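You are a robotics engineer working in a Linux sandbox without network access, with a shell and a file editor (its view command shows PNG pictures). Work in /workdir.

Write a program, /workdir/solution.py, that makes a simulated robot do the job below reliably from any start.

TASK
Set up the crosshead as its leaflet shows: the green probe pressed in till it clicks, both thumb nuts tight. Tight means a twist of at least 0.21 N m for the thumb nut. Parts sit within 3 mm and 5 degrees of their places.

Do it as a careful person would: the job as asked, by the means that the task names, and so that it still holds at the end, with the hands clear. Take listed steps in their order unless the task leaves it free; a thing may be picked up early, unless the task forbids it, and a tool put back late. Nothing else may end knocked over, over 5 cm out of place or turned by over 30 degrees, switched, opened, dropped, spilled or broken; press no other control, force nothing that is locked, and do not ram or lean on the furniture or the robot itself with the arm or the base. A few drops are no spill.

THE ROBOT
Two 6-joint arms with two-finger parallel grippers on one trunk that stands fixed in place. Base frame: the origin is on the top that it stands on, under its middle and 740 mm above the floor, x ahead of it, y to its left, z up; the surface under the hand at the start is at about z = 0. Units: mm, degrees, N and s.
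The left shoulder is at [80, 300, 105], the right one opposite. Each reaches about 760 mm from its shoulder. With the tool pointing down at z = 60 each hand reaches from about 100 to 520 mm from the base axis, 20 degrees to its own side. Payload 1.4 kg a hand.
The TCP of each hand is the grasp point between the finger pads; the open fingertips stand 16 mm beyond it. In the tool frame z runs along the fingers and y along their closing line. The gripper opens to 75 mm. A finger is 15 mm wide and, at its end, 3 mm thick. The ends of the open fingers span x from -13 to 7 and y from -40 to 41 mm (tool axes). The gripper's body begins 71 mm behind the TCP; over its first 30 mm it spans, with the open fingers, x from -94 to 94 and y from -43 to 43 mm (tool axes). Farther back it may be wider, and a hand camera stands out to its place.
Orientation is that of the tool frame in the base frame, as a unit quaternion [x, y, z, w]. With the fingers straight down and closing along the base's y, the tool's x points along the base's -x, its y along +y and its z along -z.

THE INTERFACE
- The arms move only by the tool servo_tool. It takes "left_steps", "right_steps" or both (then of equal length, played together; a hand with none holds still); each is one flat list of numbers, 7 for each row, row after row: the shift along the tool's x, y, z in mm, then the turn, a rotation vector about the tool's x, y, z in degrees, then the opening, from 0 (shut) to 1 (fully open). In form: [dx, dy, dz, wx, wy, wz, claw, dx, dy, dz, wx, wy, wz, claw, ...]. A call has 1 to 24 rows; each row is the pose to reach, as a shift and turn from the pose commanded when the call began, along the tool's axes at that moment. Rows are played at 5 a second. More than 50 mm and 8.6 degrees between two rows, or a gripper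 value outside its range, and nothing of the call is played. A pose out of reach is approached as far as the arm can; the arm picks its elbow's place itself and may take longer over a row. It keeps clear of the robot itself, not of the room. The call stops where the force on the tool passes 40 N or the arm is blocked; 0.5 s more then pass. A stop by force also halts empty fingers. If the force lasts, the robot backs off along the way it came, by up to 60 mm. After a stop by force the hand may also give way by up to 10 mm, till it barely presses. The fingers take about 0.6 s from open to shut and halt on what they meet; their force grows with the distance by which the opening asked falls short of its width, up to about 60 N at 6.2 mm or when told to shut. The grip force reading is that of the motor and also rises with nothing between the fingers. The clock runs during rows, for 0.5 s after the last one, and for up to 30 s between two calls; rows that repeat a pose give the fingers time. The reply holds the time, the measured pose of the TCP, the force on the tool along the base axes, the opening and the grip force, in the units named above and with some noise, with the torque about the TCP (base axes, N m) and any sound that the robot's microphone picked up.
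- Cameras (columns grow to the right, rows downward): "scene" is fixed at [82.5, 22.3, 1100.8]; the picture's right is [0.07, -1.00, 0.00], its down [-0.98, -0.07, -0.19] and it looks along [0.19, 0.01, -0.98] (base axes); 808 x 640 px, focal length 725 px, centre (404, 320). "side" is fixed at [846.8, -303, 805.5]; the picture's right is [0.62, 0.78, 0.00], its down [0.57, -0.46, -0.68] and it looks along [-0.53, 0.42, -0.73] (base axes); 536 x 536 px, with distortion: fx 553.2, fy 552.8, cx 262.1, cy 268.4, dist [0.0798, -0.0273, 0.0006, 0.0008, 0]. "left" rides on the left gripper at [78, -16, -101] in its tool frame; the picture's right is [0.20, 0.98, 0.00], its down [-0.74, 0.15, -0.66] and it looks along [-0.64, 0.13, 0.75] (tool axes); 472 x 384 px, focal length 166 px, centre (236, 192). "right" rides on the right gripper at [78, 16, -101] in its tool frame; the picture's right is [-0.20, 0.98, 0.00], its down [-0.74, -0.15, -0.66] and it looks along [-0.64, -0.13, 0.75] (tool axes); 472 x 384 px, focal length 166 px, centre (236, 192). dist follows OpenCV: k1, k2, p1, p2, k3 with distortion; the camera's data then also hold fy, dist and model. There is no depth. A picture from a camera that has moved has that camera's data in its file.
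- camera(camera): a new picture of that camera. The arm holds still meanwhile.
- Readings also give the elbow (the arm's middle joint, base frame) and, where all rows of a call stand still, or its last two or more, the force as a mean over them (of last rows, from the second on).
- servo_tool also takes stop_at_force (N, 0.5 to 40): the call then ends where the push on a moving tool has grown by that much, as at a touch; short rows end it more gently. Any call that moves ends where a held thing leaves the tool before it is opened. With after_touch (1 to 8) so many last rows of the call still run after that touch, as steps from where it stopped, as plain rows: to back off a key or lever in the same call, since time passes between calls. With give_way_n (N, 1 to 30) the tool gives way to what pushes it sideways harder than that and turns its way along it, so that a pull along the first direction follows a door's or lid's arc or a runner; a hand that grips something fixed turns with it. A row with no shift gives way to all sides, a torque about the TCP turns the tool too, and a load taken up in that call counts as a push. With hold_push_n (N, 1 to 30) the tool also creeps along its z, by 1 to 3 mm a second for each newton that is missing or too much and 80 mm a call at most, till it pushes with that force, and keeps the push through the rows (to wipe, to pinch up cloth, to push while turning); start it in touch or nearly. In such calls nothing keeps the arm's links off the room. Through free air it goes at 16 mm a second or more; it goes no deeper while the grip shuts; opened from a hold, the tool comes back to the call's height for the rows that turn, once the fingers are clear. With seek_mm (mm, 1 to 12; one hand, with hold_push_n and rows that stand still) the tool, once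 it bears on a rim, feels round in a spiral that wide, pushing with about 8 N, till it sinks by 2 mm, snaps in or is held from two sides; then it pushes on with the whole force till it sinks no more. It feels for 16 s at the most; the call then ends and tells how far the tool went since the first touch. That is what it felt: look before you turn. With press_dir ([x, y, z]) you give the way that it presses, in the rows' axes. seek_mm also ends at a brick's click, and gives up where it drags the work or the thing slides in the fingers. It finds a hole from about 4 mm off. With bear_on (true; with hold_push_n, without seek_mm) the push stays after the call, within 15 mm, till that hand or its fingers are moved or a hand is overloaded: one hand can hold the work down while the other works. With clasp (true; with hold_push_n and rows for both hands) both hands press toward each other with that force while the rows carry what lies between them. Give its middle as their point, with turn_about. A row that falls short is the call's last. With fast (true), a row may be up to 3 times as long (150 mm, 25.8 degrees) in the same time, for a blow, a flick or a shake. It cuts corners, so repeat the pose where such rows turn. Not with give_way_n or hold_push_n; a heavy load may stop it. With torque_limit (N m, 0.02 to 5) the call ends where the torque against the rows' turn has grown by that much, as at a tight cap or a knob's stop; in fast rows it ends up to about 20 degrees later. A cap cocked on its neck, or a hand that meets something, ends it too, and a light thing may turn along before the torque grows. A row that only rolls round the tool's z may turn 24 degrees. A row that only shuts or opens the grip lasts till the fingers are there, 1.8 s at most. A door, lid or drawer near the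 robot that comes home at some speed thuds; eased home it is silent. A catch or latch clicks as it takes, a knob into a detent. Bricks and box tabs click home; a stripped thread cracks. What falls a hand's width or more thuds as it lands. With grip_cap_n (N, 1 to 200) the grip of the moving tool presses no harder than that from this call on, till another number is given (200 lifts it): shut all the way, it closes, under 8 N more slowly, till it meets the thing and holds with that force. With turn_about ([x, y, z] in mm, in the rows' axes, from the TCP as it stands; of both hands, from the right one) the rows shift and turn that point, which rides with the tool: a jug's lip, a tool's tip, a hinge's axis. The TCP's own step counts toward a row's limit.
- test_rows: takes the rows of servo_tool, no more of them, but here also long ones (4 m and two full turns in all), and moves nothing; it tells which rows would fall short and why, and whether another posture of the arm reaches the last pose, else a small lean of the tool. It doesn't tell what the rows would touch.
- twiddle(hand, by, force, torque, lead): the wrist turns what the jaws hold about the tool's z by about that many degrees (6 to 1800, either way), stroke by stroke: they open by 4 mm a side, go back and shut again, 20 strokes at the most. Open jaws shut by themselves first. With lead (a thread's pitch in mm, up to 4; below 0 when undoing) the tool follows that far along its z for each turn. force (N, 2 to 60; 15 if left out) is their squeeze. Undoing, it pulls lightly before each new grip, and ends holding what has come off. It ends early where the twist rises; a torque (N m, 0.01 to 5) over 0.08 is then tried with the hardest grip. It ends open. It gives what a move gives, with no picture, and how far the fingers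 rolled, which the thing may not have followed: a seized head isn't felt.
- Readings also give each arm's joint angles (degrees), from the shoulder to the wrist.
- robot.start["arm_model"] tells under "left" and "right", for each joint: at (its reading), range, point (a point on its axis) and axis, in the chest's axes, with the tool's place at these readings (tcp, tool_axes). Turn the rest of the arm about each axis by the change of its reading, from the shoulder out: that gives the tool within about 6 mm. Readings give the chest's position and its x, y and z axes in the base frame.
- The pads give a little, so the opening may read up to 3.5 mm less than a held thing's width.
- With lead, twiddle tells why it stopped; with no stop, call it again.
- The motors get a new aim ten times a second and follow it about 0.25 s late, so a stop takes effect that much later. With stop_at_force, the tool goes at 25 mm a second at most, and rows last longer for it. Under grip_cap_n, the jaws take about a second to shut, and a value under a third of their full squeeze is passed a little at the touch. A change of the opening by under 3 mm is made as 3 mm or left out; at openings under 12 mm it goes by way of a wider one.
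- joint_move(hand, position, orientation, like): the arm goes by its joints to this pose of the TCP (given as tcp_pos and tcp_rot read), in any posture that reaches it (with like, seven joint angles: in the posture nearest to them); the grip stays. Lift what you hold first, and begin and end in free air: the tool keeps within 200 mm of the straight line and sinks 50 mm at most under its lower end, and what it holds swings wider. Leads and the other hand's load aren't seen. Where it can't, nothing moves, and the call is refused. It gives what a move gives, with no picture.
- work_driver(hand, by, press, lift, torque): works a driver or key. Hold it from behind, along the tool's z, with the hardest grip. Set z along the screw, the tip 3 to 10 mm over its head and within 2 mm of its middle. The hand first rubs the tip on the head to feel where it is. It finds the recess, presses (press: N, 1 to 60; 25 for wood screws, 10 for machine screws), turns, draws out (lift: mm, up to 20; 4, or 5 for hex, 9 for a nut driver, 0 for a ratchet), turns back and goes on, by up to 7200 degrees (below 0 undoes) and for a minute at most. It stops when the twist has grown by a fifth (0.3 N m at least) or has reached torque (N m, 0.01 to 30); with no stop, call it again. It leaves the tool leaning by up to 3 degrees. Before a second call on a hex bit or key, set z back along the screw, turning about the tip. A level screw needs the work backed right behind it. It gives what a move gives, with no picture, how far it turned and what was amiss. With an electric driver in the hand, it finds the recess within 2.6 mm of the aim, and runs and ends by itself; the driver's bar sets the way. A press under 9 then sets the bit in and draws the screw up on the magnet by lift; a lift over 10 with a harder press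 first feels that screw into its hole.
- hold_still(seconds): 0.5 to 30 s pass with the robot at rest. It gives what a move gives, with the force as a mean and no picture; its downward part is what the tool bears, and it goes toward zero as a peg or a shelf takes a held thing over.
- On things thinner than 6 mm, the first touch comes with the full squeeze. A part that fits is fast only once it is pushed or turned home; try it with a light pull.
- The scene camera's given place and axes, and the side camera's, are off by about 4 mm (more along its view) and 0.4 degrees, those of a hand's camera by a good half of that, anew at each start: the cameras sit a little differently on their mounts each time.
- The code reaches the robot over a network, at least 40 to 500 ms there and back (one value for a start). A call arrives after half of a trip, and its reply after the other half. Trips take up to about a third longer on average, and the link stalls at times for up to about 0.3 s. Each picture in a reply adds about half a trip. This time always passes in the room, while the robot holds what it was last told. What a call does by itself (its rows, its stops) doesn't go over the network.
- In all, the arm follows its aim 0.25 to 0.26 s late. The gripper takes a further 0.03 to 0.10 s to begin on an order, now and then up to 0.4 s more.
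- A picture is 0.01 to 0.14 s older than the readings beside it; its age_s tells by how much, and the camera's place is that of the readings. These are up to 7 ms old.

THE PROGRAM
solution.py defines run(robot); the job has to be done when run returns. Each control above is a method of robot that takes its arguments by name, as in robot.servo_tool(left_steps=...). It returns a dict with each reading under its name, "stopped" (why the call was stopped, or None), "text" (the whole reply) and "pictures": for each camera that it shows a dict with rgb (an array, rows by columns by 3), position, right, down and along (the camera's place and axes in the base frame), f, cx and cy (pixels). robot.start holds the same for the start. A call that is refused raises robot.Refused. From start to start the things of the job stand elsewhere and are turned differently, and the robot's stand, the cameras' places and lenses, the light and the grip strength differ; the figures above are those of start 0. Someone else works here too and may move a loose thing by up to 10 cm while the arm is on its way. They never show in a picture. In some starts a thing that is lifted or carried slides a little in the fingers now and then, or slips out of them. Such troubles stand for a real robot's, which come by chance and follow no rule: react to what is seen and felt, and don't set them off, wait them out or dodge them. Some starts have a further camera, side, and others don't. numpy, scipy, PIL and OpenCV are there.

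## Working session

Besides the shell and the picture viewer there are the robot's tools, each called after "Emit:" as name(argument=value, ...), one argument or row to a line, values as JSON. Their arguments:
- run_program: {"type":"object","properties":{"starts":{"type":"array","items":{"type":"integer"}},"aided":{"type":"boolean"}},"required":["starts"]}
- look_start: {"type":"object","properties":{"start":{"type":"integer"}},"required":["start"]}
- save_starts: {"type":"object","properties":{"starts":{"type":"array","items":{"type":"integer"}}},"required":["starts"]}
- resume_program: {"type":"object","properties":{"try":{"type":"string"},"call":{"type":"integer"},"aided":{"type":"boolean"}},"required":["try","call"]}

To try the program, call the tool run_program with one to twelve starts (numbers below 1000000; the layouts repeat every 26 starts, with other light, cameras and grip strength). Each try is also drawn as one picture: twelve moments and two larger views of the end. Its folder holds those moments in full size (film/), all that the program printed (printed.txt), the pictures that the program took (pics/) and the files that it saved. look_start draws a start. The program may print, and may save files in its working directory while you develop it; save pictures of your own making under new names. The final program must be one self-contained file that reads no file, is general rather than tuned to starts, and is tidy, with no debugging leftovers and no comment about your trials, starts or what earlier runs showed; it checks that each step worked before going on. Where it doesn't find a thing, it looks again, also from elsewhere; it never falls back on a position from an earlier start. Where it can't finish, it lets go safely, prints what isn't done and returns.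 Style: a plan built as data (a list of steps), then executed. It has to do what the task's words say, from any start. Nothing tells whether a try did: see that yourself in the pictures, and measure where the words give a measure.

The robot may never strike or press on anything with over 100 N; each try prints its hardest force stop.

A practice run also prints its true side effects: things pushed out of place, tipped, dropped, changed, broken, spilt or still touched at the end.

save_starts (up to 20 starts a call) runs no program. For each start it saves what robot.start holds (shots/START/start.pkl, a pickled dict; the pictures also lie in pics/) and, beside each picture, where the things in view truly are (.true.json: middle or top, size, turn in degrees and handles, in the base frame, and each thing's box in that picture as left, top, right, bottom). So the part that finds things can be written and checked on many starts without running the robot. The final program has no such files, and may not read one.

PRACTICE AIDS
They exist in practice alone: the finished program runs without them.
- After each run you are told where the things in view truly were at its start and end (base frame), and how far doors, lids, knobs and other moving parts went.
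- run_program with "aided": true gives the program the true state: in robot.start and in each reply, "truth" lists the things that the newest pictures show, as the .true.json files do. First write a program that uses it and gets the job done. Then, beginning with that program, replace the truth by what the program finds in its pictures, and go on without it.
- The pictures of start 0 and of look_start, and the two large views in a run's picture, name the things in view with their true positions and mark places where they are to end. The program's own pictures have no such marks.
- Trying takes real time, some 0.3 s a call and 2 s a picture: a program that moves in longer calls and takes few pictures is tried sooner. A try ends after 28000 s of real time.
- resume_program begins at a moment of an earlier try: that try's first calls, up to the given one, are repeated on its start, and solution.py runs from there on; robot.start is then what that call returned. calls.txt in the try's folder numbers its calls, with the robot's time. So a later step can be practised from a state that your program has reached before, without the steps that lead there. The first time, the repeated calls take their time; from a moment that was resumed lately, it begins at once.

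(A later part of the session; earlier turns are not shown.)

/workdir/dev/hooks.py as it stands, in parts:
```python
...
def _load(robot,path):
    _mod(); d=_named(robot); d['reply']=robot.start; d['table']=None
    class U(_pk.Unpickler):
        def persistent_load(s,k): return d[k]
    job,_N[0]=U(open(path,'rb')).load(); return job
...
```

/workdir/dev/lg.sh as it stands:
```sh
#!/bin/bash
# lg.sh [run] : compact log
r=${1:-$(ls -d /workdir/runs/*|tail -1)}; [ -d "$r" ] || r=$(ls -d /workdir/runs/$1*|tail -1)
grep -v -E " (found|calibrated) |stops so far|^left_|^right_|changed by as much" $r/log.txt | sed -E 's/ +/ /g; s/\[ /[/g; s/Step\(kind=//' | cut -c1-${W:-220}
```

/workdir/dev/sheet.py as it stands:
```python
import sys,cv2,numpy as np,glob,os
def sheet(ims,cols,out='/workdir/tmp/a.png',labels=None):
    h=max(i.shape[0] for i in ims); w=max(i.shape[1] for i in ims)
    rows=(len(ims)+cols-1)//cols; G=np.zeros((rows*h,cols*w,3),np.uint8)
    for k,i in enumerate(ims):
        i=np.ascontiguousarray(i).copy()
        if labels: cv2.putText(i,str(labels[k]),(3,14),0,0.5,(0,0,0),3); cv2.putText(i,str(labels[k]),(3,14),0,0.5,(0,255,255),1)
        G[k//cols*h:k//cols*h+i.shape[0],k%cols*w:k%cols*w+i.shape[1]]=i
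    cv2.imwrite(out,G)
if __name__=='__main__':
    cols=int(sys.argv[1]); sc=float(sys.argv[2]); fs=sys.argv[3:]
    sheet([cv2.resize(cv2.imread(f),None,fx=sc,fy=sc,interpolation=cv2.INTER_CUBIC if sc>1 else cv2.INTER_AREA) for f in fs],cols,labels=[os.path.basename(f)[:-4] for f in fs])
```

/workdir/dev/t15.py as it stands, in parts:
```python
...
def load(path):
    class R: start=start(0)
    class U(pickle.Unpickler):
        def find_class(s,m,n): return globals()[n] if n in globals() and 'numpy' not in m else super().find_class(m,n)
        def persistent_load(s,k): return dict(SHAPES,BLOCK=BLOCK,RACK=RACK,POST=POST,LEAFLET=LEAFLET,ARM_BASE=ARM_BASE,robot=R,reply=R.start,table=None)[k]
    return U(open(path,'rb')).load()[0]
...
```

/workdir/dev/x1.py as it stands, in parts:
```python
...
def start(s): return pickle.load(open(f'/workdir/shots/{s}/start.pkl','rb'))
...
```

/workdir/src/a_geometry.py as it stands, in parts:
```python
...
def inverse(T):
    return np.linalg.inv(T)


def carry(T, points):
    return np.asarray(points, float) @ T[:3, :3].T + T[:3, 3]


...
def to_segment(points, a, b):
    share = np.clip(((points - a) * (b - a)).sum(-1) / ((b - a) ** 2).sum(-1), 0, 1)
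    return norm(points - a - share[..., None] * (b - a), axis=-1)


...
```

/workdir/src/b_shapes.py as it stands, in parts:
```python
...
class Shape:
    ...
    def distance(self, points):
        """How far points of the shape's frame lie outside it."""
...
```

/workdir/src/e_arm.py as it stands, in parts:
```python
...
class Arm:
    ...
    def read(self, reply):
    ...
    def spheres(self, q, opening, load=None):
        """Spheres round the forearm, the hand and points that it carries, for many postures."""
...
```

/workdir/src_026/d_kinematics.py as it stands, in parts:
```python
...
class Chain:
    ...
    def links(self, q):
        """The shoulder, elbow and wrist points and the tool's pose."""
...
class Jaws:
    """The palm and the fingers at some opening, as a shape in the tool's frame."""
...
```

```bash
cd /workdir; cat dev/hooks.py; W=200 dev/lg.sh 032_start11 | sed -n 20,75p
```

```text
import time as _t, pickle as _pk, traceback as _tb
np.set_printoptions(precision=2,suppress=True,linewidth=220)
_LOG=open('log.txt','w',buffering=1); _N=[0,0,0.]; _T0=_t.time(); _FITS=[]
def _f(a):
    if isinstance(a,(float,np.floating)): return '%.2f'%a
    if isinstance(a,list): return '['+' '.join(_f(x) for x in a)+']'
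    return str(a)
def dbg(*a): _LOG.write('%d t%.0f '%(_N[0],_N[2])+' '.join(_f(x) for x in a)+'\n')
def dbg_fit(tag,view,shape,fit,others):
    _N[1]+=1; dbg('#%d'%_N[1],tag,'agree %.2f n %d'%(fit.agreement,fit.count))
    c=view.project(carry(fit.T,shape.middle+(UP*0 if shape is not BLOCK else UP*0))); d=norm(view.T[:3,3]-carry(fit.T,shape.middle)); half=float(np.clip(1.3*shape.reach*view.focal[0]/d,28,130)); k=160/half
    M=np.array([[k,0,k*(half-c[0])],[0,k,k*(half-c[1])]],float)
    im=cv2.warpAffine((255*(np.clip(view.rgb,0,255)/255)**.8).astype(np.uint8)[:,:,::-1].copy(),M,(320,320),flags=cv2.INTER_CUBIC)
    o=Outline(view,shape,fit.T,others)
    if len(o.points):
        for p in o.at(fit.T)[0]@M[:,:2].T+M[:,2]: cv2.circle(im,tuple(np.round(p*4).astype(int)),4,(0,0,255),-1,cv2.LINE_AA,2)
    cv2.putText(im,'%s %.2f'%(tag,fit.agreement),(3,314),0,.5,(0,255,255),1); cv2.imwrite('f%03d.jpg'%_N[1],im,[cv2.IMWRITE_JPEG_QUALITY,92])
    _FITS.append(dict(truth=_TR.get('now'),given=view.given,i=_N[1],call=_N[0],tag=tag,cam=view.T.copy(),T=fit.T.copy(),tool=view.hiders[0][1] if view.hiders else None,width=2*view.hiders[0][0].half if view.hiders else None,agree=fit.agreement))
_TR={}
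_KEYS={'stopped','text','pictures','truth'}
class _Robot:
    def __init__(s,r): s._r=r; s.start=r.start; s.Refused=r.Refused
    def __getattr__(s,n):
        f=getattr(s._r,n)
        def g(**k):
            r=f(**k); _N[0]+=1; _N[2]=r.get('clock',_N[2])
            if r.get('stopped'): dbg('STOPPED',r['stopped'])
            for key in r:
                if key not in _KEYS and key not in s.start and not any(w in key for w in ('mean force','joints allow','taken','stopped in','stops so far')) and n!='test_rows': dbg('KEY',n,key,str(r[key])[:200])
            if 'truth' in r and r.get('pictures'):
                _TR['now']=r['truth']
                for t in r['truth']:
                    old=[o for o in _TR.setdefault(t['name'],[]) if norm(np.subtract(o[:3],t['centre']))<2.5 and abs(o[3]-t['tilt'])<3]
                    if not old:
                        _TR[t['name']].append([*t['centre'],t['tilt']])
                        if _N[0]>3: dbg('TRUTH',t['name'],np.array(t['centre']),t['tilt'])
            return r
        return g
import sys as _sys, types as _ty
def _named(robot): return dict(SHAPES,BLOCK=BLOCK,RACK=RACK,POST=POST,LEAFLET=LEAFLET,ARM_BASE=ARM_BASE,robot=robot)
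def _mod(): m=_ty.ModuleType(__name__); m.__dict__.update(globals()); _sys.modules[__name__]=m
def _dump(job,name):
    _mod(); ids={id(v):k for k,v in _named(job.robot).items()}
    ids.update({id(a.reply):'reply' for a in job.arms})
    if job.table: ids[id(job.table)]='table'
    class P(_pk.Pickler):
        def persistent_id(s,o): return ids.get(id(o))
    P(open('state_%s.pkl'%name,'wb')).dump((job,_N[0])); dbg('STATE',name,'call',_N[0])
def _load(robot,path):
    _mod(); d=_named(robot); d['reply']=robot.start; d['table']=None
    class U(_pk.Unpickler):
        def persistent_load(s,k): return d[k]
    job,_N[0]=U(open(path,'rb')).load(); return job
_perform=Job.perform
def _perf(job,step):
    _dump(job,[i for i,x in enumerate(PLAN) if x is step][0]); return _perform(job,step)
Job.perform=_perf
_run=run
def run(robot):
    try: globals().get('devrun',_run)(_Robot(robot))
    except Exception: dbg(_tb.format_exc()); print(_tb.format_exc()[-400:])
    finally: _pk.dump(_FITS,open('fits.pkl','wb')); dbg('END real %.0f'%(_t.time()-_T0))
_vinit=View.__init__
def _vi(s,p,*a): _vinit(s,p,*a); s.given=np.array(p['position'])
View.__init__=_vi
_cal=Arm.calibrate
def _c(arm,*a): _cal(arm,*a); arm.sightings[-1].lag=arm.aim-arm.q; arm.sightings[-1].held=arm.held and arm.held.kind
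Arm.calibrate=_c
12 t33 swept right [47.21 -44.66 133.78 44.4 110.88 18.61] [1.08 0.08 -0.09 0.15 0.84 0.63] [1.21 -1.61 -0.3 ] False
13 t33 #4 locate block agree 0.86 n 237
14 t36 swept right [41.34 0.82 84.95 75.47 120.98 55.97] [-0.1 0.35 -0.62 0.67 0.11 0.34] [-0.17 1.26 -0.58] False
15 t36 #5 locate block agree 0.92 n 183
16 t38 swept right [73.83 -25.62 114.69 72.07 137.9 65.3 ] [-0.19 -0.17 -0.23 0.44 0.16 -0.09] [-1.33 2.78 -0.5 ] False
17 t38 #6 locate block agree 0.81 n 261
17 t38 STATE 4 call 17
19 t47 swept right [0.36 -14.77 56.63 -29.61 90.18 -1. ] [-0.68 0.04 -0.22 -0.06 -0.35 0.71] [1.54 -0.25 0.16] False
21 t53 swept left [65.31 7.34 82.58 40.03 93.31 4. ] [0.35 0.23 0.04 0.29 0.3 -0.2 ] [-4.36 -2.14 -0.15] False
22 t53 #7 locate block agree 0.23 n 235
23 t57 swept left [40.6 40.01 47.75 73.16 40.45 -74.14] [-0.13 -0.21 -0.5 7.55 -0.27 -0.24] [18.87 -18.71 1.63] False
23 t57 TROUBLE the left arm fell short: None
25 t59 KEY servo_tool left hand out of reach, approached as far as the arm can row 5 (row 5: joint 4 at its end (1 is at the shoulder); short by 8.0 mm and 0.0 degrees)
25 t59 anchor [40.35 42.56 36.22 69.64 39.69 -74.11] [0.16 -0.25 -0.2 2. -0.09 -0.05]
26 t60 anchored [40.5 42.38 35.69 68.99 39.88 -74.28] clock: 60.2
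28 t68 swept left [-76.15 -35.13 87.79 84.01 88.57 -1.18] [1.11 -0.33 0.21 2.19 1.54 1.33] [-0.1 -0.46 1.37] False
29 t73 swept right [-74.51 -35.22 87.91 84.23 90.16 1.47] [-1.02 -0.05 0.13 0.27 -0.44 -0.75] [1.54 2.08 0.51] False
31 t80 swept right [-1.37 -14.35 55.75 -29.33 89.29 0.61] [0.94 -0.39 0.94 -0.71 0.33 -1.18] [0.87 -1.37 1.78] False
33 t86 swept left [65.92 7.86 80.9 42.82 94.96 4.1 ] [0.1 -0.36 1.12 -0.71 -0.14 -0.05] [-6.29 1.77 0.27] False
34 t86 #8 locate block agree 0.18 n 228
35 t90 swept left [40.47 39.35 48.46 73.39 40.73 -73.94] [-0.01 0.07 -0.4 7.82 -0.31 -0.24] [17.64 -15.38 2.7 ] False
35 t90 TROUBLE the left arm fell short: None
37 t93 KEY servo_tool left hand out of reach, approached as far as the arm can row 5 (row 5: joint 4 at its end (1 is at the shoulder); short by 10.0 mm and 0.0 degrees)
37 t93 anchor [40.33 41.98 37.13 70.95 40.01 -73.94] [0.23 -0.24 0.19 2. -0.03 0.02]
38 t94 anchored [40.44 41.71 36.99 69.79 40.28 -73.92] clock: 93.6
40 t101 swept left [-76.14 -34.91 87.95 84.1 88.85 -1.6 ] [1.17 -0.52 0.44 2.1 1.32 1.82] [-1.05 0.25 -0.15] False
41 t106 swept right [-74.42 -34.99 88.77 83.61 90.81 -0.23] [-0.59 -0.53 0.07 0.34 -0.36 -0.71] [-0.5 -1.48 -3.09] False
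43 t114 swept right [-0.58 -15.47 57.38 -30.21 89.22 -0.08] [0.62 0.34 -0.4 -0. 0.35 -0.55] [-3.59 0.6 -0.01] False
45 t120 swept left [66.01 7.05 82.48 41.99 94.87 4.45] [0.07 0.34 -0.17 0.07 -0.15 -0.07] [-8.52 3.64 -2.43] False
46 t120 #9 locate block agree 0.18 n 232
47 t124 swept left [40.53 39.69 47.88 73.38 40.81 -73.69] [-0.06 0.1 -0.47 8.28 -0.45 -0.37] [18.66 -16.68 2.78] False
47 t124 TROUBLE the left arm fell short: None
49 t127 KEY servo_tool left hand out of reach, approached as far as the arm can row 5 (row 5: joint 4 at its end (1 is at the shoulder); short by 9.0 mm and 0.0 degrees)
49 t127 anchor [40.37 42.16 37.5 70.21 39.57 -74.31] [0.2 -0.07 -0.12 2. -0.13 -0.01]
50 t128 anchored [40.43 42.4 37.01 69.63 39.78 -74.3 ] clock: 128.0
52 t136 swept left [-74.96 -35.32 87.77 84. 89.79 -0.52] [-0.05 0.05 0.31 2.2 0.28 0.71] [0.01 -1.18 1.97] False
53 t141 swept right [-74.3 -34.91 87.98 84.17 91. 0.2 ] [-0.71 -0.34 0.17 0.14 -0.57 -0.73] [-0.83 0.05 -0.59] False
55 t148 swept right [-1.11 -15.46 57.14 -30.57 89.15 0.21] [1.08 0.56 -0.38 0.38 0.29 -1. ] [-6.8 -0.35 1.36] False
57 t155 swept left [65.54 7.62 82.08 42.3 94.53 4.17] [-0.2 0.18 0.03 -0.18 -0.48 -0.47] [-5.38 3.82 -4.77] False
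58 t155 #10 locate block agree 0.18 n 233
59 t159 swept left [40.11 39.44 48.28 73.38 40.11 -74.25] [-0.1 0.43 -0.83 8.16 -0.2 -0.32] [19.56 -14.84 3.97] False
59 t159 TROUBLE the left arm fell short: None
61 t161 KEY servo_tool left hand out of reach, approached as far as the arm can row 5 (row 5: joint 4 at its end (1 is at the shoulder); short by 9.0 mm and 0.0 degrees)
61 t161 anchor [39.92 42.15 39.02 70.95 39.56 -74.28] [-0.01 0.15 -0.32 2. -0.16 -0.18]
62 t162 anchored [39.91 42.34 39. 70.16 39.51 -74.6 ] clock: 162.2
64 t170 swept left [-75.79 -34.94 87.82 83.97 88.68 -1.38] [0.58 -0.11 0.06 2.23 1.35 1.39] [0.61 0.25 0.86] False
65 t175 swept right [-75.21 -35.03 88.06 84.24 89.96 -1.32] [0.44 0. 0.02 0.32 0.39 0.33] [-1.67 0.55 -0.81] False
67 t182 swept right [2.13 -15.28 57.34 -29.7 90.55 -1.3 ] [-1.37 0.67 -0.7 -0.29 -0.18 1.5 ] [0.23 3.45 -1. ] False
69 t189 swept left [65.2 8.26 81.09 42.49 94.61 3.89] [0.44 -0.46 0.79 -0.37 0.07 0.16] [-1.27 2.37 -3.28] False
70 t189 #11 locate block agree 0.18 n 230
71 t193 swept left [40.57 39.11 48.97 73.48 40.48 -73.69] [-0.06 0.37 -1.16 7.95 0. -0.37] [14.93 -14.96 2.31] False
71 t193 TROUBLE the left arm fell short: None
73 t196 KEY servo_tool left hand out of reach, approached as far as the arm can row 5 (row 5: joint 4 at its end (1 is at the shoulder); short by 9.0 mm and 0.0 degrees)
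73 t196 anchor [40.45 41.07 39.18 71.21 40.21 -73.91] [0.22 -0.04 -0.38 2. 0.19 -0.01]
74 t197 anchored [40.59 41.24 38.7 70.56 40.8 -73.98] clock: 196.7
76 t204 swept left [-75.29 -34.78 87.87 83.89 89.52 -0.54] [0.31 -0.46 -0.05 2.31 0.87 0.73] [0.44 1.15 0.36] False
```

```bash
cd /workdir; W=200 dev/lg.sh 032_start5 | awk '$1>=247 && $1<=480' | cut -c1-190
```

```text
247 t355 #100 locate block agree 0.89 n 164
247 t355 #101 inspect heater agree 0.80 n 103
247 t355 verified heater 0.80 103 0.21 [0.80 0.59 0.43 0.35 0.34 0.31 0.29 0.29 0.33 0.40 0.42 0.40 0.43 0.37]
247 t355 STATE 13 call 247
248 t355 hold heater left 7.64 tilt 50 [4.66 0. 44.21] -40 5 bank 0.00
249 t362 swept left [78.21 15.28 90.42 29.83 115.81 30.47] [0.21 0.11 -0.06 -0.08 0.34 0.24] [0.24 -1.33 2.85] False
250 t362 #102 locate heater agree 0.90 n 173
250 t362 sighted heater [284.16 -201.82 -3.22] [279.97 -198.67 -0.05] 0.89
251 t364 swept left [73.54 29.6 85.11 19.69 112.78 26.98] [-0.08 0.04 0.15 -0.62 -0.02 -0.41] [0.67 0.48 0.63] False
252 t364 #103 locate heater agree 0.83 n 173
252 t364 sighted heater [285.52 -200.76 -3.7 ] [279.45 -196.72 -0.12] 0.63
257 t370 at grasp [0.14 0.24 0.27 -0.05 0.04 0.1 ] [-0.2 1.8 -0.1]
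258 t372 shut 14.50 52.60 [-0.07 -0.35 0.24 0.01 -0.1 0.07] [0.35 -0.66 0.76]
260 t373 TRUTH cartridge heater [267. -209. 54.] 1
260 t373 #104 grip heater agree 0.66 n 135
261 t378 swept left [43.83 -43.26 138.2 47.44 123.47 39.86] [-0.73 -0.54 0.14 -0.64 -0.32 -0.73] [-1.14 -0.41 0.13] True
262 t378 TRUTH cartridge heater [265. 213. 107.] 0
262 t378 #105 locate block agree 0.83 n 130
262 t378 #106 locate block agree 0.84 n 131
262 t378 #107 grip heater agree 0.54 n 141
262 t378 #108 slid heater agree 0.70 n 152
264 t380 TRUTH cartridge heater [264. 212. 101.] 6
264 t380 #109 locate block agree 0.83 n 134
265 t382 above 0 0 [-0.4 -0.04 3.23]
266 t383 peck [0.29 0.13 -4.88] [0.17 -0. -0.32 0.02 -0.04 -0.01]
267 t385 sank [0.29 0.02 -8.55] [3.46 -0.04 -5.89 -0.07 -0.12 -0.09]
268 t386 sank [1.73 -0.45 -11.74] [8.37 -1.3 -12.35 0.05 0.15 0.05]
270 t389 sank [1.85 -0.37 -11.52] [0.91 -0.77 -5.59 0.12 0.16 0.18]
271 t389 TRUTH cartridge heater [264. 212. 88.] 7
271 t389 #110 locate block agree 0.81 n 146
272 t391 rocked [-0.61 0.81 26.16]
273 t392 rocked [0.29 -1.29 26.71]
274 t394 rocked [0.57 -0.81 26.63]
275 t395 rocked [-0.69 1.07 25.13]
276 t396 rocked [-0.23 -0.12 24.75]
278 t398 #111 locate block agree 0.81 n 142
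278 t398 stopped at [0.92 -0.72 25.99]
278 t398 #112 grip heater agree 0.60 n 114
278 t398 #113 slid heater agree 0.67 n 121
278 t398 slid [1.39 0.08 -11.29]
282 t403 above 0 0 [0.14 -0.21 3.21]
283 t404 peck [0.71 0.33 -2.31] [0.06 -0.37 -1.6 0.03 -0.2 0.06]
284 t406 sank [-0.36 0.27 -6.18] [-1.46 0.92 -2.61 -0.15 -0.09 -0.13]
286 t408 sank [0.18 0.08 -8.46] [0.21 -0.32 -4.78 0.07 0.07 0.06]
288 t411 sank [0.59 -0.33 -9.94] [0.78 0.53 -5.75 -0.14 0.05 -0.01]
290 t414 sank [1.06 0.26 -10.04] [-0.06 -2.54 -5.19 0.53 0.05 0.46]
291 t414 #114 locate block agree 0.81 n 149
292 t416 rocked [-1.52 0.84 25.76]
293 t418 rocked [-0.7 -1.1 26.19]
294 t419 rocked [-0.18 -0.23 26.01]
295 t420 rocked [-7.51 3.18 14.67]
296 t421 rocked [-9.07 0.8 7.49]
298 t423 TRUTH cartridge heater [261. 212. 65.] 1
298 t423 #115 locate block agree 0.85 n 141
298 t423 stopped at [-7.72 1.21 5.63]
298 t423 #116 grip heater agree 0.57 n 77
298 t423 #117 slid heater agree 0.54 n 82
298 t423 slid [-6.82 0.81 -31.71]
303 t430 above 1.80 0 [2.7 -0.21 3.08]
304 t431 peck [3.9 -1.63 2.74] [2.04 -0.57 -4.7 0.05 -0.14 -0.01]
305 t432 sank [3.44 -1.39 2.47] [0.79 0.76 -4.93 -0.17 0.17 -0.12]
306 t432 TRUTH cartridge heater [271. 211. 99.] 3
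306 t432 #118 locate block agree 0.85 n 135
306 t432 stopped at [4.65 -1.63 39.53]
306 t432 #119 grip heater agree 0.53 n 144
306 t432 slid [11.06 -1.54 0.06]
311 t438 above -1.80 0 [-2.36 -0.02 2.26]
312 t439 peck [1.12 -2.02 0.74] [0.63 1.07 -2.92 -0.27 -0.26 -0.22]
313 t440 sank [-0.92 -1.19 -1.88] [-1.02 -0.49 -4.19 0.13 -0.2 0.08]
314 t442 sank [-0.88 -1.15 -1.25] [0.33 -0.76 -5.08 0.17 0.11 0.14]
315 t442 TRUTH cartridge heater [259. 211. 99.] 3
315 t442 #120 locate block agree 0.85 n 145
315 t442 stopped at [-0.68 -1.65 37.86]
315 t442 #121 grip heater agree 0.51 n 135
315 t442 slid [-0.16 -1.42 0.01]
318 t445 above 0 1.40 [-0.77 1.31 2.76]
319 t447 peck [1.84 0.43 -0.47] [0.41 0.27 -2.91 -0.09 -0.35 -0.1 ]
320 t448 sank [0.99 0.84 -4.17] [-2. -0.05 -2.66 0.06 -0.19 -0.01]
321 t449 sank [1.86 -0.43 -11.67] [-0.12 2. -1.37 -0.46 -0.33 -0.37]
322 t451 sank [3.02 0.27 -29.51] [0.3 1.47 -2.57 -0.44 -0.37 -0.32]
323 t452 sank [3.92 0.41 -36.46] [2.27 2.11 -4.64 -0.58 -0.26 -0.41]
325 t454 sank [2.51 0.29 -37.83] [-0.32 0.75 -4.9 -0.16 -0.15 -0.08]
326 t456 sank [2.22 -0. -38.36] [0.11 1.03 -4.81 -0.22 0.01 -0.15]
327 t456 TRUTH cartridge heater [261. 212. 61.] 1
327 t456 #122 locate block agree 0.82 n 154
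327 t456 stopped at [1.81 0.74 -0.61]
328 t458 seat heater [3.11 0.6 1.22]
331 t461 #123 locate block agree 0.82 n 129
331 t461 #124 inspect heater agree 0.86 n 103
331 t461 verified heater 0.86 103 -0.29 [0.86 0.56 0.43 0.35 0.25 0.22 0.24 0.16 0.16 0.20 0.26 0.17 0.12 0.18]
331 t461 STATE 14 call 331
332 t461 hold probe left 8.04 tilt 40 [3.08 0. 33.54] -50 -45 bank 0.00
333 t465 swept left [33.36 -12.21 113.22 39.64 77.42 -9.53] [-0.27 0.17 0.01 0.03 -0.46 -0.39] [0.28 0.12 0.07] False
334 t465 #125 locate probe agree 0.95 n 82
334 t465 sighted probe [348.3 19.96 16.04] [343.85 28.08 22. ] 0.78
335 t468 swept left [44.24 -2.06 117.69 23.59 83.89 -1.17] [-0.06 0.36 0. -0.04 0.06 -0.04] [-1.27 -0.97 1.06] False
336 t468 #126 locate probe agree 0.90 n 82
336 t468 sighted probe [346.77 23.96 18.03] [341.58 28.02 21.99] 0.56
339 t472 at grasp [0.73 -0.7 0.06 0.24 0.16 0.02] [-0.1 0.4 0.4]
340 t473 shut 12.50 51.70 [1.58 0.16 0.68 -0.42 0.38 0.04] [-0.68 0.97 0.42]
342 t475 TRUTH heat probe [328. 17. 78.] 0
342 t475 #127 grip probe agree 0.71 n 96
343 t480 swept left [-1.73 -31.19 131.72 49.53 61.02 -36.26] [0.01 -0.05 -0.13 -0.2 -0.4 -0.08] [-1.05 2.48 0.2 ] True
344 t480 TRUTH heat probe [289. 243. 102.] 1
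344 t480 #128 locate block agree 0.93 n 119
344 t480 #129 locate block agree 0.94 n 117
344 t480 #130 grip probe agree 0.68 n 94
346 t482 TRUTH heat probe [290. 242. 95.] 0
346 t482 #131 locate block agree 0.91 n 119
347 t483 above 0 0 [-0.42 -0.21 2.43]
348 t485 peck [-0.12 0.98 0.33] [0.51 -1.84 -5.67 -0.06 -0.62 0.22]
349 t486 sank [-2.57 -0.15 -5.62] [-2.49 0.17 -1.93 0.06 -0.37 0.2 ]
350 t488 sank [-1.03 -0.59 -7.85] [2.29 -0.46 -8.2 -0.46 -0.48 0.02]
352 t490 sank [0.62 -0.33 -8.86] [-0.08 0.3 -5.32 -0.12 -0.09 -0.04]
354 t493 sank [0.14 0.32 -8.83] [-0.56 -1.53 -6.94 0.12 -0.42 0.21]
355 t493 TRUTH heat probe [289. 241. 84.] 4
355 t493 #132 locate block agree 0.89 n 115
356 t495 rocked [-1.5 -1.35 12.93]
357 t496 rocked [0.53 -0.86 14.25]
358 t497 rocked [0.43 0.05 14.33]
359 t499 rocked [-1.21 0.42 12.51]
360 t500 rocked [-0.54 -0.48 12.67]
362 t501 #133 locate block agree 0.88 n 115
362 t501 stopped at [1. -0.18 15.71]
362 t501 #134 grip probe agree 0.80 n 78
362 t501 slid [1.65 -0.1 -8.41]
365 t505 above 0 0 [0.16 -0.6 3.23]
366 t506 peck [0.06 0.12 1.43] [-0.11 -1.41 -5.81 -0.1 -0.82 0.29]
367 t508 sank [-0.99 0.22 0.83] [-0.12 -0.37 -5.08 0.04 -0.07 0.03]
368 t508 TRUTH heat probe [288. 243. 93.] 4
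368 t508 #135 locate block agree 0.84 n 117
368 t508 stopped at [-0.14 -0.19 24.91]
368 t508 #136 grip probe agree 0.75 n 102
368 t508 slid [2.21 0.3 -0.01]
374 t514 above 1.80 0 [1.41 -0.26 2.26]
375 t515 peck [1.85 0.17 0.77] [0.21 -2.34 -5.31 0.05 -0.69 0.4 ]
376 t516 sank [1.13 -0.11 0.05] [0.44 0.9 -4.45 -0.16 0.17 -0.15]
377 t518 sank [0.9 -0.01 0.03] [-0.21 -0.66 -5.22 0.11 -0.09 0.09]
378 t518 #137 locate block agree 0.84 n 120
378 t518 stopped at [0.88 0.18 24.16]
378 t518 #138 grip probe agree 0.76 n 99
378 t518 slid [1.39 0.3 -0. ]
382 t522 above -1.80 0 [-1.83 -0.47 1.64]
383 t523 peck [-1.11 0.57 0.88] [0.35 -1.19 -4.92 -0.13 -0.57 0.2 ]
384 t525 sank [-2.05 -0.12 0.15] [0.23 0.12 -4.81 -0.03 0.05 -0.02]
385 t526 sank [-2. 0.03 0.15] [-0.33 -0.07 -5.19 -0.01 -0.11 0.05]
386 t526 TRUTH heat probe [284. 246. 93.] 4
386 t526 #139 locate block agree 0.86 n 117
386 t526 stopped at [-2.35 0.62 24.35]
386 t526 #140 grip probe agree 0.66 n 95
386 t526 slid [-1.15 0.78 0.03]
389 t529 above 0 1.40 [0.38 1.11 2.94]
390 t531 peck [-0.18 0.43 0.75] [1.46 -1.55 -5.09 -0.02 -0.34 0.2 ]
391 t532 sank [-1.12 0.38 0.02] [-0.09 -0.11 -4.92 -0.01 -0.04 0.02]
392 t534 sank [-1.27 0.68 0.02] [-0.01 -0.42 -5.03 0.08 -0.01 0.05]
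393 t534 #141 locate block agree 0.86 n 119
393 t534 stopped at [-1.23 -0.13 23.96]
393 t534 #142 grip probe agree 0.67 n 101
393 t534 slid [-0.44 0.08 0.03]
397 t538 above 0 -1.40 [-0.53 -1.84 2.06]
398 t539 peck [0.38 -2.44 0.74] [-0.21 -1.3 -5.45 -0.14 -0.83 0.29]
399 t540 sank [-0.9 -2.11 0.2 ] [0.25 0.22 -5.08 -0.12 0.03 -0.04]
400 t540 #143 locate block agree 0.88 n 119
400 t540 stopped at [-0.87 -1.89 23.9 ]
400 t540 #144 grip probe agree 0.62 n 102
400 t540 slid [-0.79 -1.78 0.02]
403 t544 above 3.60 0 [3.67 0.11 2.88]
404 t545 peck [3.77 0.49 0.48] [1.42 -0.64 -4.17 -0.22 -0.2 0.06]
405 t546 sank [2.96 0.43 -0.07] [-0.3 -0.81 -5.2 0.12 -0.13 0.13]
406 t546 #145 locate block agree 0.85 n 121
406 t546 stopped at [2.95 0.11 23.93]
406 t546 #146 grip probe agree 0.65 n 95
406 t546 slid [2.13 -0.03 -0.03]
411 t552 above -3.60 0 [-2.78 -0.18 2.63]
412 t553 peck [-2.97 0.66 0.83] [1.06 0.54 -4.75 -0.48 -0.35 -0.09]
413 t554 sank [-3.51 0.17 0.07] [-0.71 -0.76 -5.15 0.13 -0.24 0.17]
414 t556 sank [-3.42 0.13 0.06] [0.02 0.06 -4.91 -0. 0.02 -0. ]
415 t556 TRUTH heat probe [282. 248. 93.] 4
415 t556 #147 locate block agree 0.91 n 114
415 t556 stopped at [-3.62 0.55 24.36]
415 t556 #148 grip probe agree 0.63 n 101
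415 t556 slid [-3.06 0.62 0.04]
419 t560 above 1.80 1.40 [1.87 2.36 3.04]
420 t562 peck [1.99 1.96 0.44] [1.23 -2.02 -3.84 0.12 -0.21 0.2 ]
421 t563 sank [0.84 2.33 -0.17] [0.37 0.49 -4.8 -0.14 0.1 -0.1 ]
422 t563 #149 locate block agree 0.89 n 120
422 t563 stopped at [1.12 2.16 23.77]
422 t563 #150 grip probe agree 0.65 n 97
422 t563 slid [0.78 2. -0. ]
425 t566 above -1.80 -1.40 [-2.19 -1.8 1.66]
426 t568 peck [-1.84 -1.75 0.57] [1.83 -1.59 -5.25 -0.05 -0.24 0.07]
427 t569 sank [-3.21 -1.52 0.02] [0.32 0.27 -5.11 -0.12 0.04 -0.06]
428 t569 #151 locate block agree 0.87 n 117
428 t569 stopped at [-3.2 -1.41 24.24]
428 t569 #152 grip probe agree 0.60 n 97
428 t569 slid [-2.42 -1.28 0.04]
431 t572 above 1.80 -1.40 [2.04 -0.79 2.96]
432 t574 peck [1.57 -1.25 0.66] [0.44 -2.01 -5.66 -0.06 -0.69 0.29]
433 t575 sank [1.08 -1.94 -0.09] [-0.21 -0.93 -4.79 0.21 -0.06 0.14]
434 t576 sank [0.61 -0.89 0.12] [0.21 -0.86 -5.14 0.16 0.04 0.02]
435 t576 #153 locate block agree 0.86 n 123
435 t576 stopped at [0.86 -1.73 23.8 ]
435 t576 #154 grip probe agree 0.70 n 93
435 t576 slid [0.51 -1.66 0. ]
438 t580 above -1.80 1.40 [-2.46 1.56 1.67]
439 t581 peck [-0.72 0.69 0.54] [0.81 -0.91 -4.14 -0.09 -0.34 0.06]
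440 t582 sank [-1.68 0.98 0.1 ] [0.08 0.48 -5.12 -0.17 -0.02 -0.05]
441 t582 #155 locate block agree 0.90 n 120
441 t582 stopped at [-2.32 2.23 24.09]
441 t582 #156 grip probe agree 0.56 n 100
441 t582 slid [-3.17 2.21 0.03]
441 t582 TROUBLE the probe does not go in
447 t585 set down [341.58 28.02 22. ] 0.00 [14.07 14.07 14.07 14.07 14.07]
448 t594 swept left [56.7 6.24 106.6 42. 120.83 52.69] [0.02 0.23 -0.13 -0.09 0.34 0.02] [-0.6 0.95 -0.26] True
449 t594 TRUTH heat probe [321. 20. 83.] 5
449 t594 #157 grip probe agree 0.73 n 102
456 t608 swept left [-74.89 -35.02 88.48 83.85 90.01 0.38] [-0.52 -0.11 -0.43 0.19 -0.68 -0.43] [0.68 0.23 -2.03] False
457 t614 swept right [-75.08 -35.12 88.18 83.54 90.09 0.16] [-0.17 -0.09 0.3 0.28 -0.12 0.13] [-0.03 -1.26 0.37] False
458 t614 TRUTH heat probe [374. 40. 23.] 180
459 t617 swept left [-139.93 -35.45 87.95 84.08 89.75 0.16] [-0.56 0.35 -0.2 0.05 -0.42 -0.44] [2.07 -0.44 1.18] False
460 t620 swept right [-139.44 -35.02 88.19 83.85 90.52 0.62] [-0.77 -0.04 0.06 0.25 -0.61 -0.54] [0.06 -0.66 -0.57] False
463 t627 swept left [0.14 -34.57 88.1 84.17 89.77 -0.11] [-0.27 0.05 -0.28 -0.14 -0.12 -0.26] [0.97 -0.99 -1.94] False
464 t632 swept right [0.1 -35. 88.09 84.6 89.93 -0.23] [-0.24 -0.03 -0.09 -0.41 -0.33 -0.24] [-2.22 0.31 -1.75] False
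466 t637 swept right [-0.27 -14.68 56.71 -30.29 89.98 -0.08] [0.01 -0.05 0.09 -0.28 -0.29 -0.09] [0.56 -0.92 0.77] False
467 t641 swept left [80.92 20.11 71.62 66.91 87.27 4.64] [0.3 0.42 -0.46 -0.05 0.08 -0.07] [2.22 -0.5 0.25] False
469 t645 swept left [48.93 19.14 74.34 66.22 87.85 4.18] [0.08 -0.63 0.23 -0.01 0.33 0.04] [3.49 0.21 -2.7 ] False
472 t645 hold probe left 14.03 tilt 40 [3.08 0. 33.54] -45 -45 bank -0.00
473 t652 swept left [28.31 -14.64 115.04 40.72 77.26 -9.79] [-0.09 -0.61 0.4 -0.44 -0.16 -0.2 ] [-0.1 0.21 -0.31] False
474 t652 #158 locate probe agree 0.28 n 122
474 t652 TROUBLE the probe is not where it was seen
477 t659 swept left [-75.55 -35.28 88.17 83.89 89.95 -0.03] [0.48 -0.09 -0.42 0.35 0.33 0.28] [-1.56 -0.32 0.03] False
478 t664 swept right [-74.53 -35.16 88.13 83.73 90.34 0.2 ] [-0.9 -0.16 0.24 0.27 -0.63 -0.26] [0.54 -0.26 0.31] False
480 t668 swept left [-139.19 -35.39 87.88 84.34 90.49 0.61] [-0.54 0.38 -0.24 -0.03 -0.18 -0.34] [2.74 -0.73 0.84] False
```

```bash
cd /workdir; ls runs/032_start11 runs/032_start11/pics | head -70; cat runs/032_start11/printed.txt | tail -30; python - <<'E'
import pickle,numpy as np
s=pickle.load(open('shots/11/start.pkl','rb'))
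print(s['arm_model']['left']['range'])
E
```

```text
runs/032_start11:
calls.txt
f001.jpg
f002.jpg
f003.jpg
f004.jpg
f005.jpg
f006.jpg
f007.jpg
f008.jpg
f009.jpg
f010.jpg
f011.jpg
f012.jpg
f013.jpg
film
film.png
fits.pkl
log.txt
pics
printed.txt
solution.py
state_0.pkl
state_1.pkl
state_2.pkl
state_3.pkl
state_4.pkl

runs/032_start11/pics:
000_left.json
000_left.png
000_right.json
000_right.png
000_scene.json
000_scene.png
000_side.json
000_side.png
005_scene.json
005_scene.png
006_scene.json
006_scene.png
010_right.json
010_right.png
013_right.json
013_right.png
015_right.json
015_right.png
017_right.json
017_right.png
020_right.json
020_right.png
022_right.json
022_right.png
029_left.json
029_left.png
040_scene.json
040_scene.png
046_left.json
046_left.png
057_scene.json
057_scene.png
063_left.json
063_left.png
073_scene.json
073_scene.png
078_left.json
078_left.png
088_scene.json
088_scene.png
093_left.json
Stopped: the left arm fell short: None. Not done: calibrate the left arm, fit the sleeve, fit the guider, fit the ring, fit the carrier, fit the die, fit the heater, fit the heater, fit the heater, fit the heater, fit the probe, fit the plate, fit the collar, fit the collar, fit the nut, run the nut down, fit the nut, run the nut down, tighten the nut, tighten the nut, tighten the nut, clear the hands.
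[[-148.0, 173.0], [-88.0, 118.0], [0.0, 0.0], [2.0, 175.0], [-88.0, 88.0], [2.0, 178.0], [-118.0, 118.0]]
```

```bash
cd /workdir/dev; python sheet.py 2 1 ../runs/032_start11/pics/006_scene.png ../runs/032_start11/pics/029_left.png ../runs/032_start11/f007.jpg ../runs/032_start11/pics/000_side.png; grep -n "" ../runs/032_start11/calls.txt | sed -n 25,40p | cut -c1-250
```

```text
25:25 59.2 s servo_tool
26:26 60.2 s joint_move
27:27 65.7 s servo_tool
28:28 67.7 s servo_tool
29:29 73.0 s servo_tool
30:30 73.1 s camera
31:31 79.6 s servo_tool
32:32 85.1 s servo_tool
33:33 86.2 s servo_tool
34:34 86.3 s camera
35:35 89.9 s servo_tool
36:36 90.8 s servo_tool
37:37 92.7 s servo_tool
38:38 93.6 s joint_move
39:39 99.1 s servo_tool
40:40 101.2 s servo_tool
```

View /workdir/tmp/a.png

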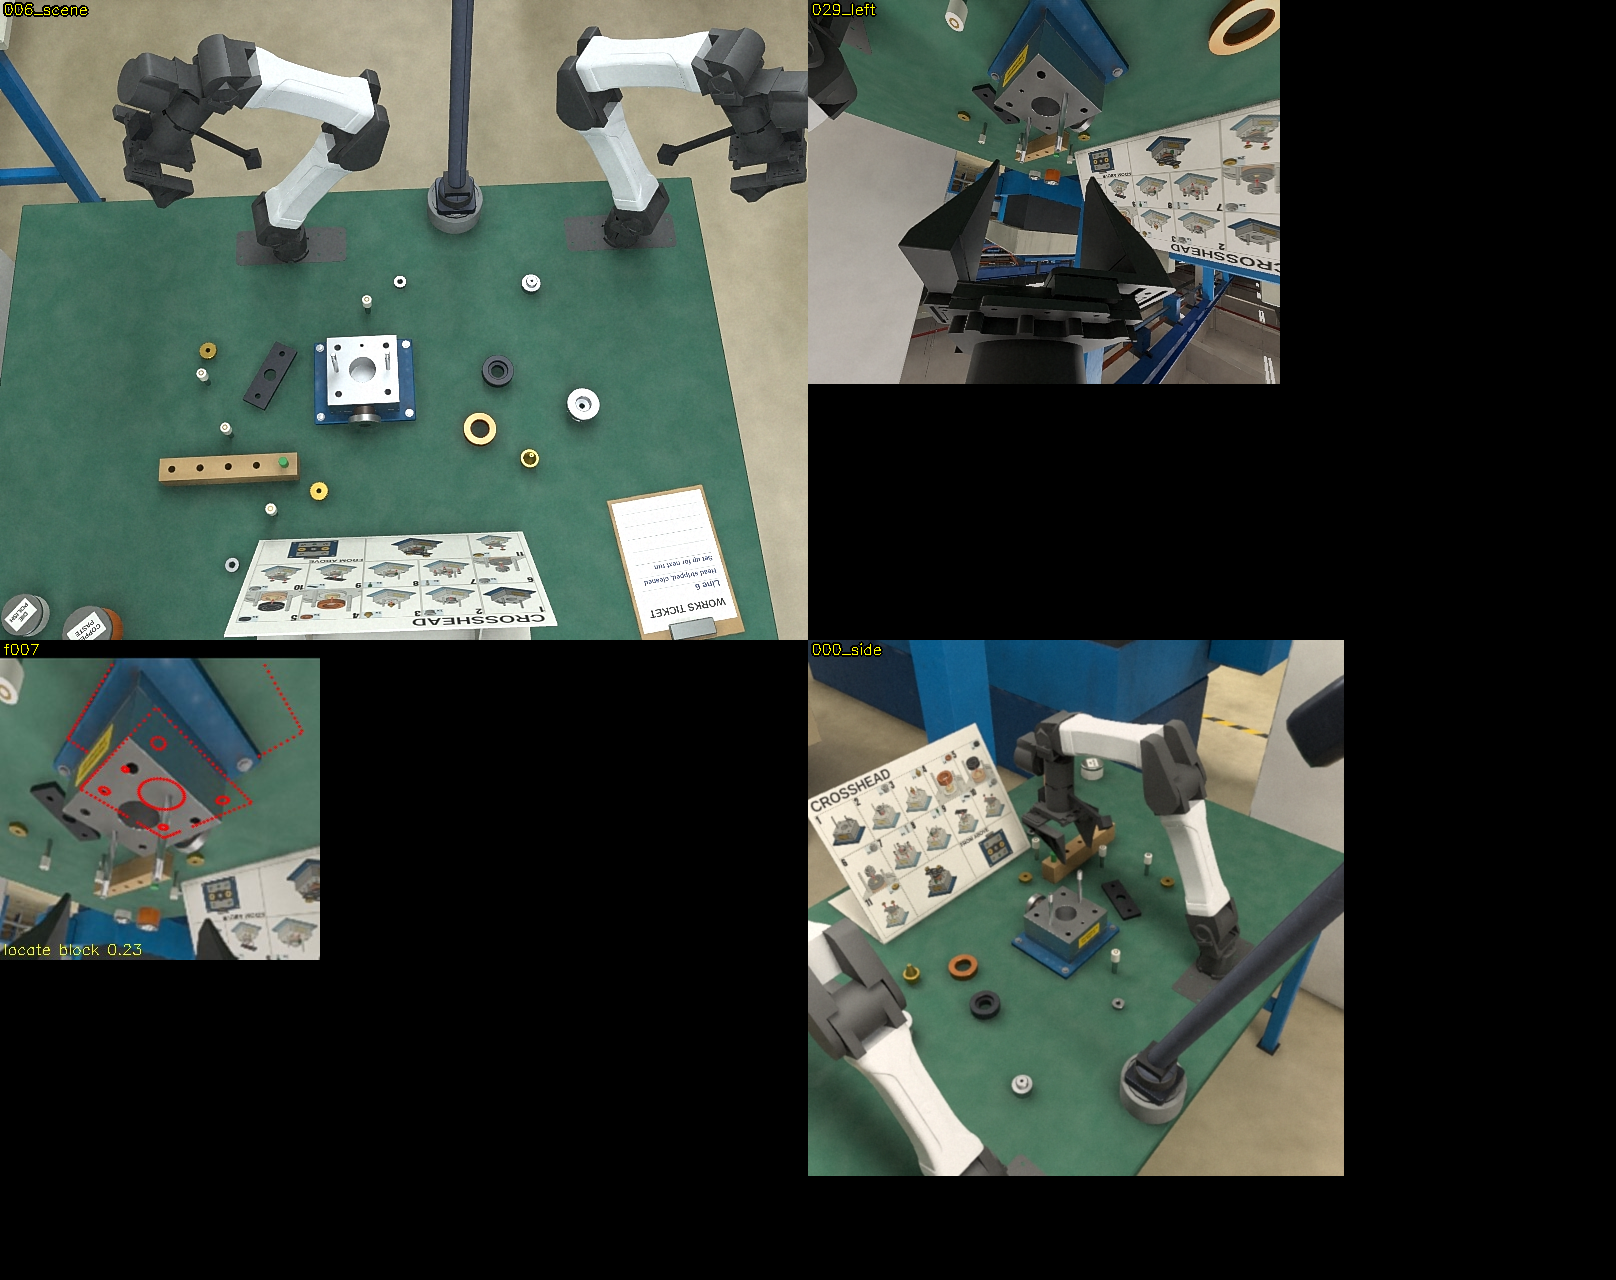

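```bash
cd /workdir/dev; cat lib.py | head -60; cat fake.py | head -80; python sheet.py 1 1 ../runs/032_start11/film.png
```

```text
import glob as _g, sys as _s
_s.path.insert(0,'/workdir/dev')
for _f in sorted(_g.glob('/workdir/src/*.py')): exec(compile(open(_f).read(),_f,'exec'))
def dbg(*a): pass
def dbg_fit(*a): pass
import pickle, json, os, glob, time
from sheet import sheet
from x1 import truth, start, loadlog, loadpics
np.set_printoptions(precision=2,suppress=True,linewidth=200)
def overlay(view,items,centre=None,half=40,k=5):
    """items: (shape,T,colour)"""
    c=view.project(carry(items[0][1],UP*items[0][0].height/2)) if centre is None else centre
    M=np.array([[k,0,k*(half-c[0])],[0,k,k*(half-c[1])]],float)
    im=cv2.warpAffine((255*(np.clip(view.rgb,0,255)/255)**.75).astype(np.uint8)[:,:,::-1].copy(),M,(int(2*half*k),int(2*half*k)),flags=cv2.INTER_CUBIC)
    for sh,T,col in items:
        o=Outline(view,sh,T,[(a,b) for a,b,_ in items if b is not T])
        if len(o.points):
            for p in o.at(T)[0]@M[:,:2].T+M[:,2]: cv2.circle(im,tuple(np.round(p*4).astype(int)),5,col,-1,cv2.LINE_AA,2)
    return im
from lib import *
from calstudy import NAME
from t19 import alltruth
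def world(s):
    """things from truth (leaflet from picture)"""
    S=start(s); tr=truth(s)
    pr=[t for t in tr if t['name']=='heat probe']
    pr=pr[0]; yaw=pr['yaw']+90; B=flat(*pr['centre'][:2],yaw)@flat(-145,130)
    things=[Thing('block',BLOCK,B,True),Thing('rack',RACK,B@flat(145,-218),True),Thing('post',POST,np.eye(4)),Thing('base',ARM_BASE,flat(60,300)),Thing('base',ARM_BASE,flat(60,-300))]
    for t in alltruth(s):
        k=NAME.get(t['name'])
        if k: things.append(Thing(k,SHAPES[k],flat(*t['centre'][:2],t['yaw'],22 if k=='probe' else 0)))
        if k=='heater' and t['tilt']>45:
            P=S['pictures']['scene']; v=View(P,camera_pose(P)); things[-1].T=spot(v,colour_maps(v),LOOKS[-1],1)[0][1]; print('lying',t['centre'],things[-1].T[:3,2:].T)
    fn=f'/workdir/tmp/leaf{s}.pkl'
    lf=[t for t in alltruth(s) if 'leaflet' in t['name']]
    if lf: pickle.dump(flat(*lf[0]['centre'][:2],lf[0]['yaw']+90)@flat(-96.5,0)@LEANING,open(fn,'wb'))
    if not os.path.exists(fn):
        P=S['pictures']['scene']; v=View(P,camera_pose(P)); c=[T for sc,T in spot(v,colour_maps(v),LEAFLET_LOOK,30) if abs((bearing(T[:,0])-yaw+180)%360-180)<5]
        pickle.dump(c[0] if c else B@flat(275,0)@LEANING,open(fn,'wb'))
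    things.append(Thing('leaflet',LEAFLET,pickle.load(open(fn,'rb'))))
    class R: start=S
    return things,[Arm(R,h) for h in('left','right')]
```

View /workdir/tmp/a.png

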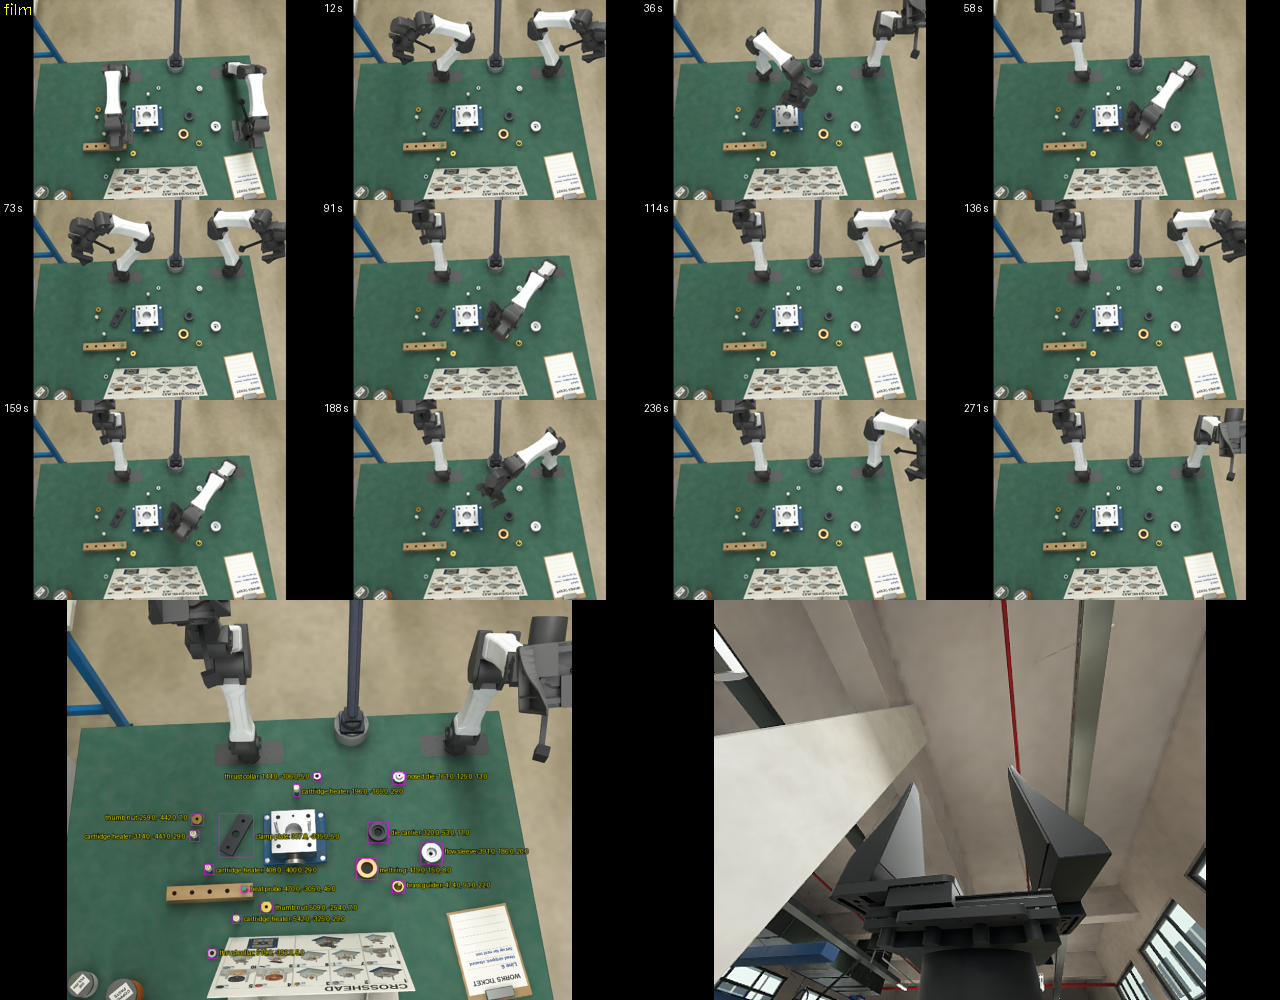

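```bash
cd /workdir/dev; cat > t33.py <<'E'
from lib import *
import sys
exec(open('hooks.py').read().split("import sys as _sys")[1].split("_perform=")[0].replace(", types as _ty","import sys as _sys, types as _ty",1))
_N=[0,0,0]
class R: start=start(11)
job=_load(R,'../runs/032_start11/state_4.pkl')
arm=job.arms[0]
for q in ([40.6,40.01,47.75,73.16,40.45,-74.14],[40.6,40.01,47.75,80.7,40.45,-74.14]):
    q=np.array(q); sh,el,wr,T=arm.chain.links(q)
    print('T',T[:3,3],T[:3,2],'elbow',el,'wrist',wr,'cam',carry(T,(78,-16,-101)))
    sp=arm.spheres(q,75)
    for t in job.things:
        d=t.shape.distance(carry(inverse(t.T),sp[:,:3]))-sp[:,3]
        if d.min()<80: print(t.kind,t.place,d.min(),sp[d.argmin()])
    loc=Jaws(75).spheres(arm.chain.sign); d=to_segment(carry(T,loc[:,:3]),el,wr)-loc[:,3]; print('fore',d.min(),loc[d.argmin()], to_segment(carry(T,(78,-16,-101)),el,wr))
F=pickle.load(open('../runs/032_start11/fits.pkl','rb'))
for f in F: print(f['i'],f['T'][:3,3],f['agree'],f['cam'][:3,3]-f['given'])
print(job.block.place)
E
python t33.py; grep -n "calibrated" ../runs/032_start11/log.txt | tail -2; cat ../runs/032_start11/pics/029_left.json
```

```text
29:15 t36 calibrated right True [-0.1   0.79 -1.18  0.68 -0.82  2.45] [ 0.2   1.05  0.72 -0.08 -0.91  0.61] [10.37 -0.12 -4.01 -0.33 -0.58 -0.02] [ 78.07  15.9  -97.56]
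32:17 t38 calibrated right True [-0.05  0.87 -1.49  0.83 -0.8   2.42] [ 0.19  1.07  0.91  0.09 -0.86  0.64] [ 9.76 -0.22 -3.88 -0.25 -0.46 -0.01] [ 78.1   16.02 -97.52]
{"position": [178.0, -7.9, 243.8], "right": [0.7859, 0.5953, -0.167], "down": [0.1277, 0.1079, 0.9859], "along": [0.605, -0.7962, 0.0088], "f": 165.6, "cx": 236.0, "cy": 192.0, "age_s": 0.033}Traceback (most recent call last):
  File "/workdir/dev/t33.py", line 6, in <module>
    job=_load(R,'../runs/032_start11/state_4.pkl')
  File "<string>", line 13, in _load
NameError: name '_pk' is not defined
```

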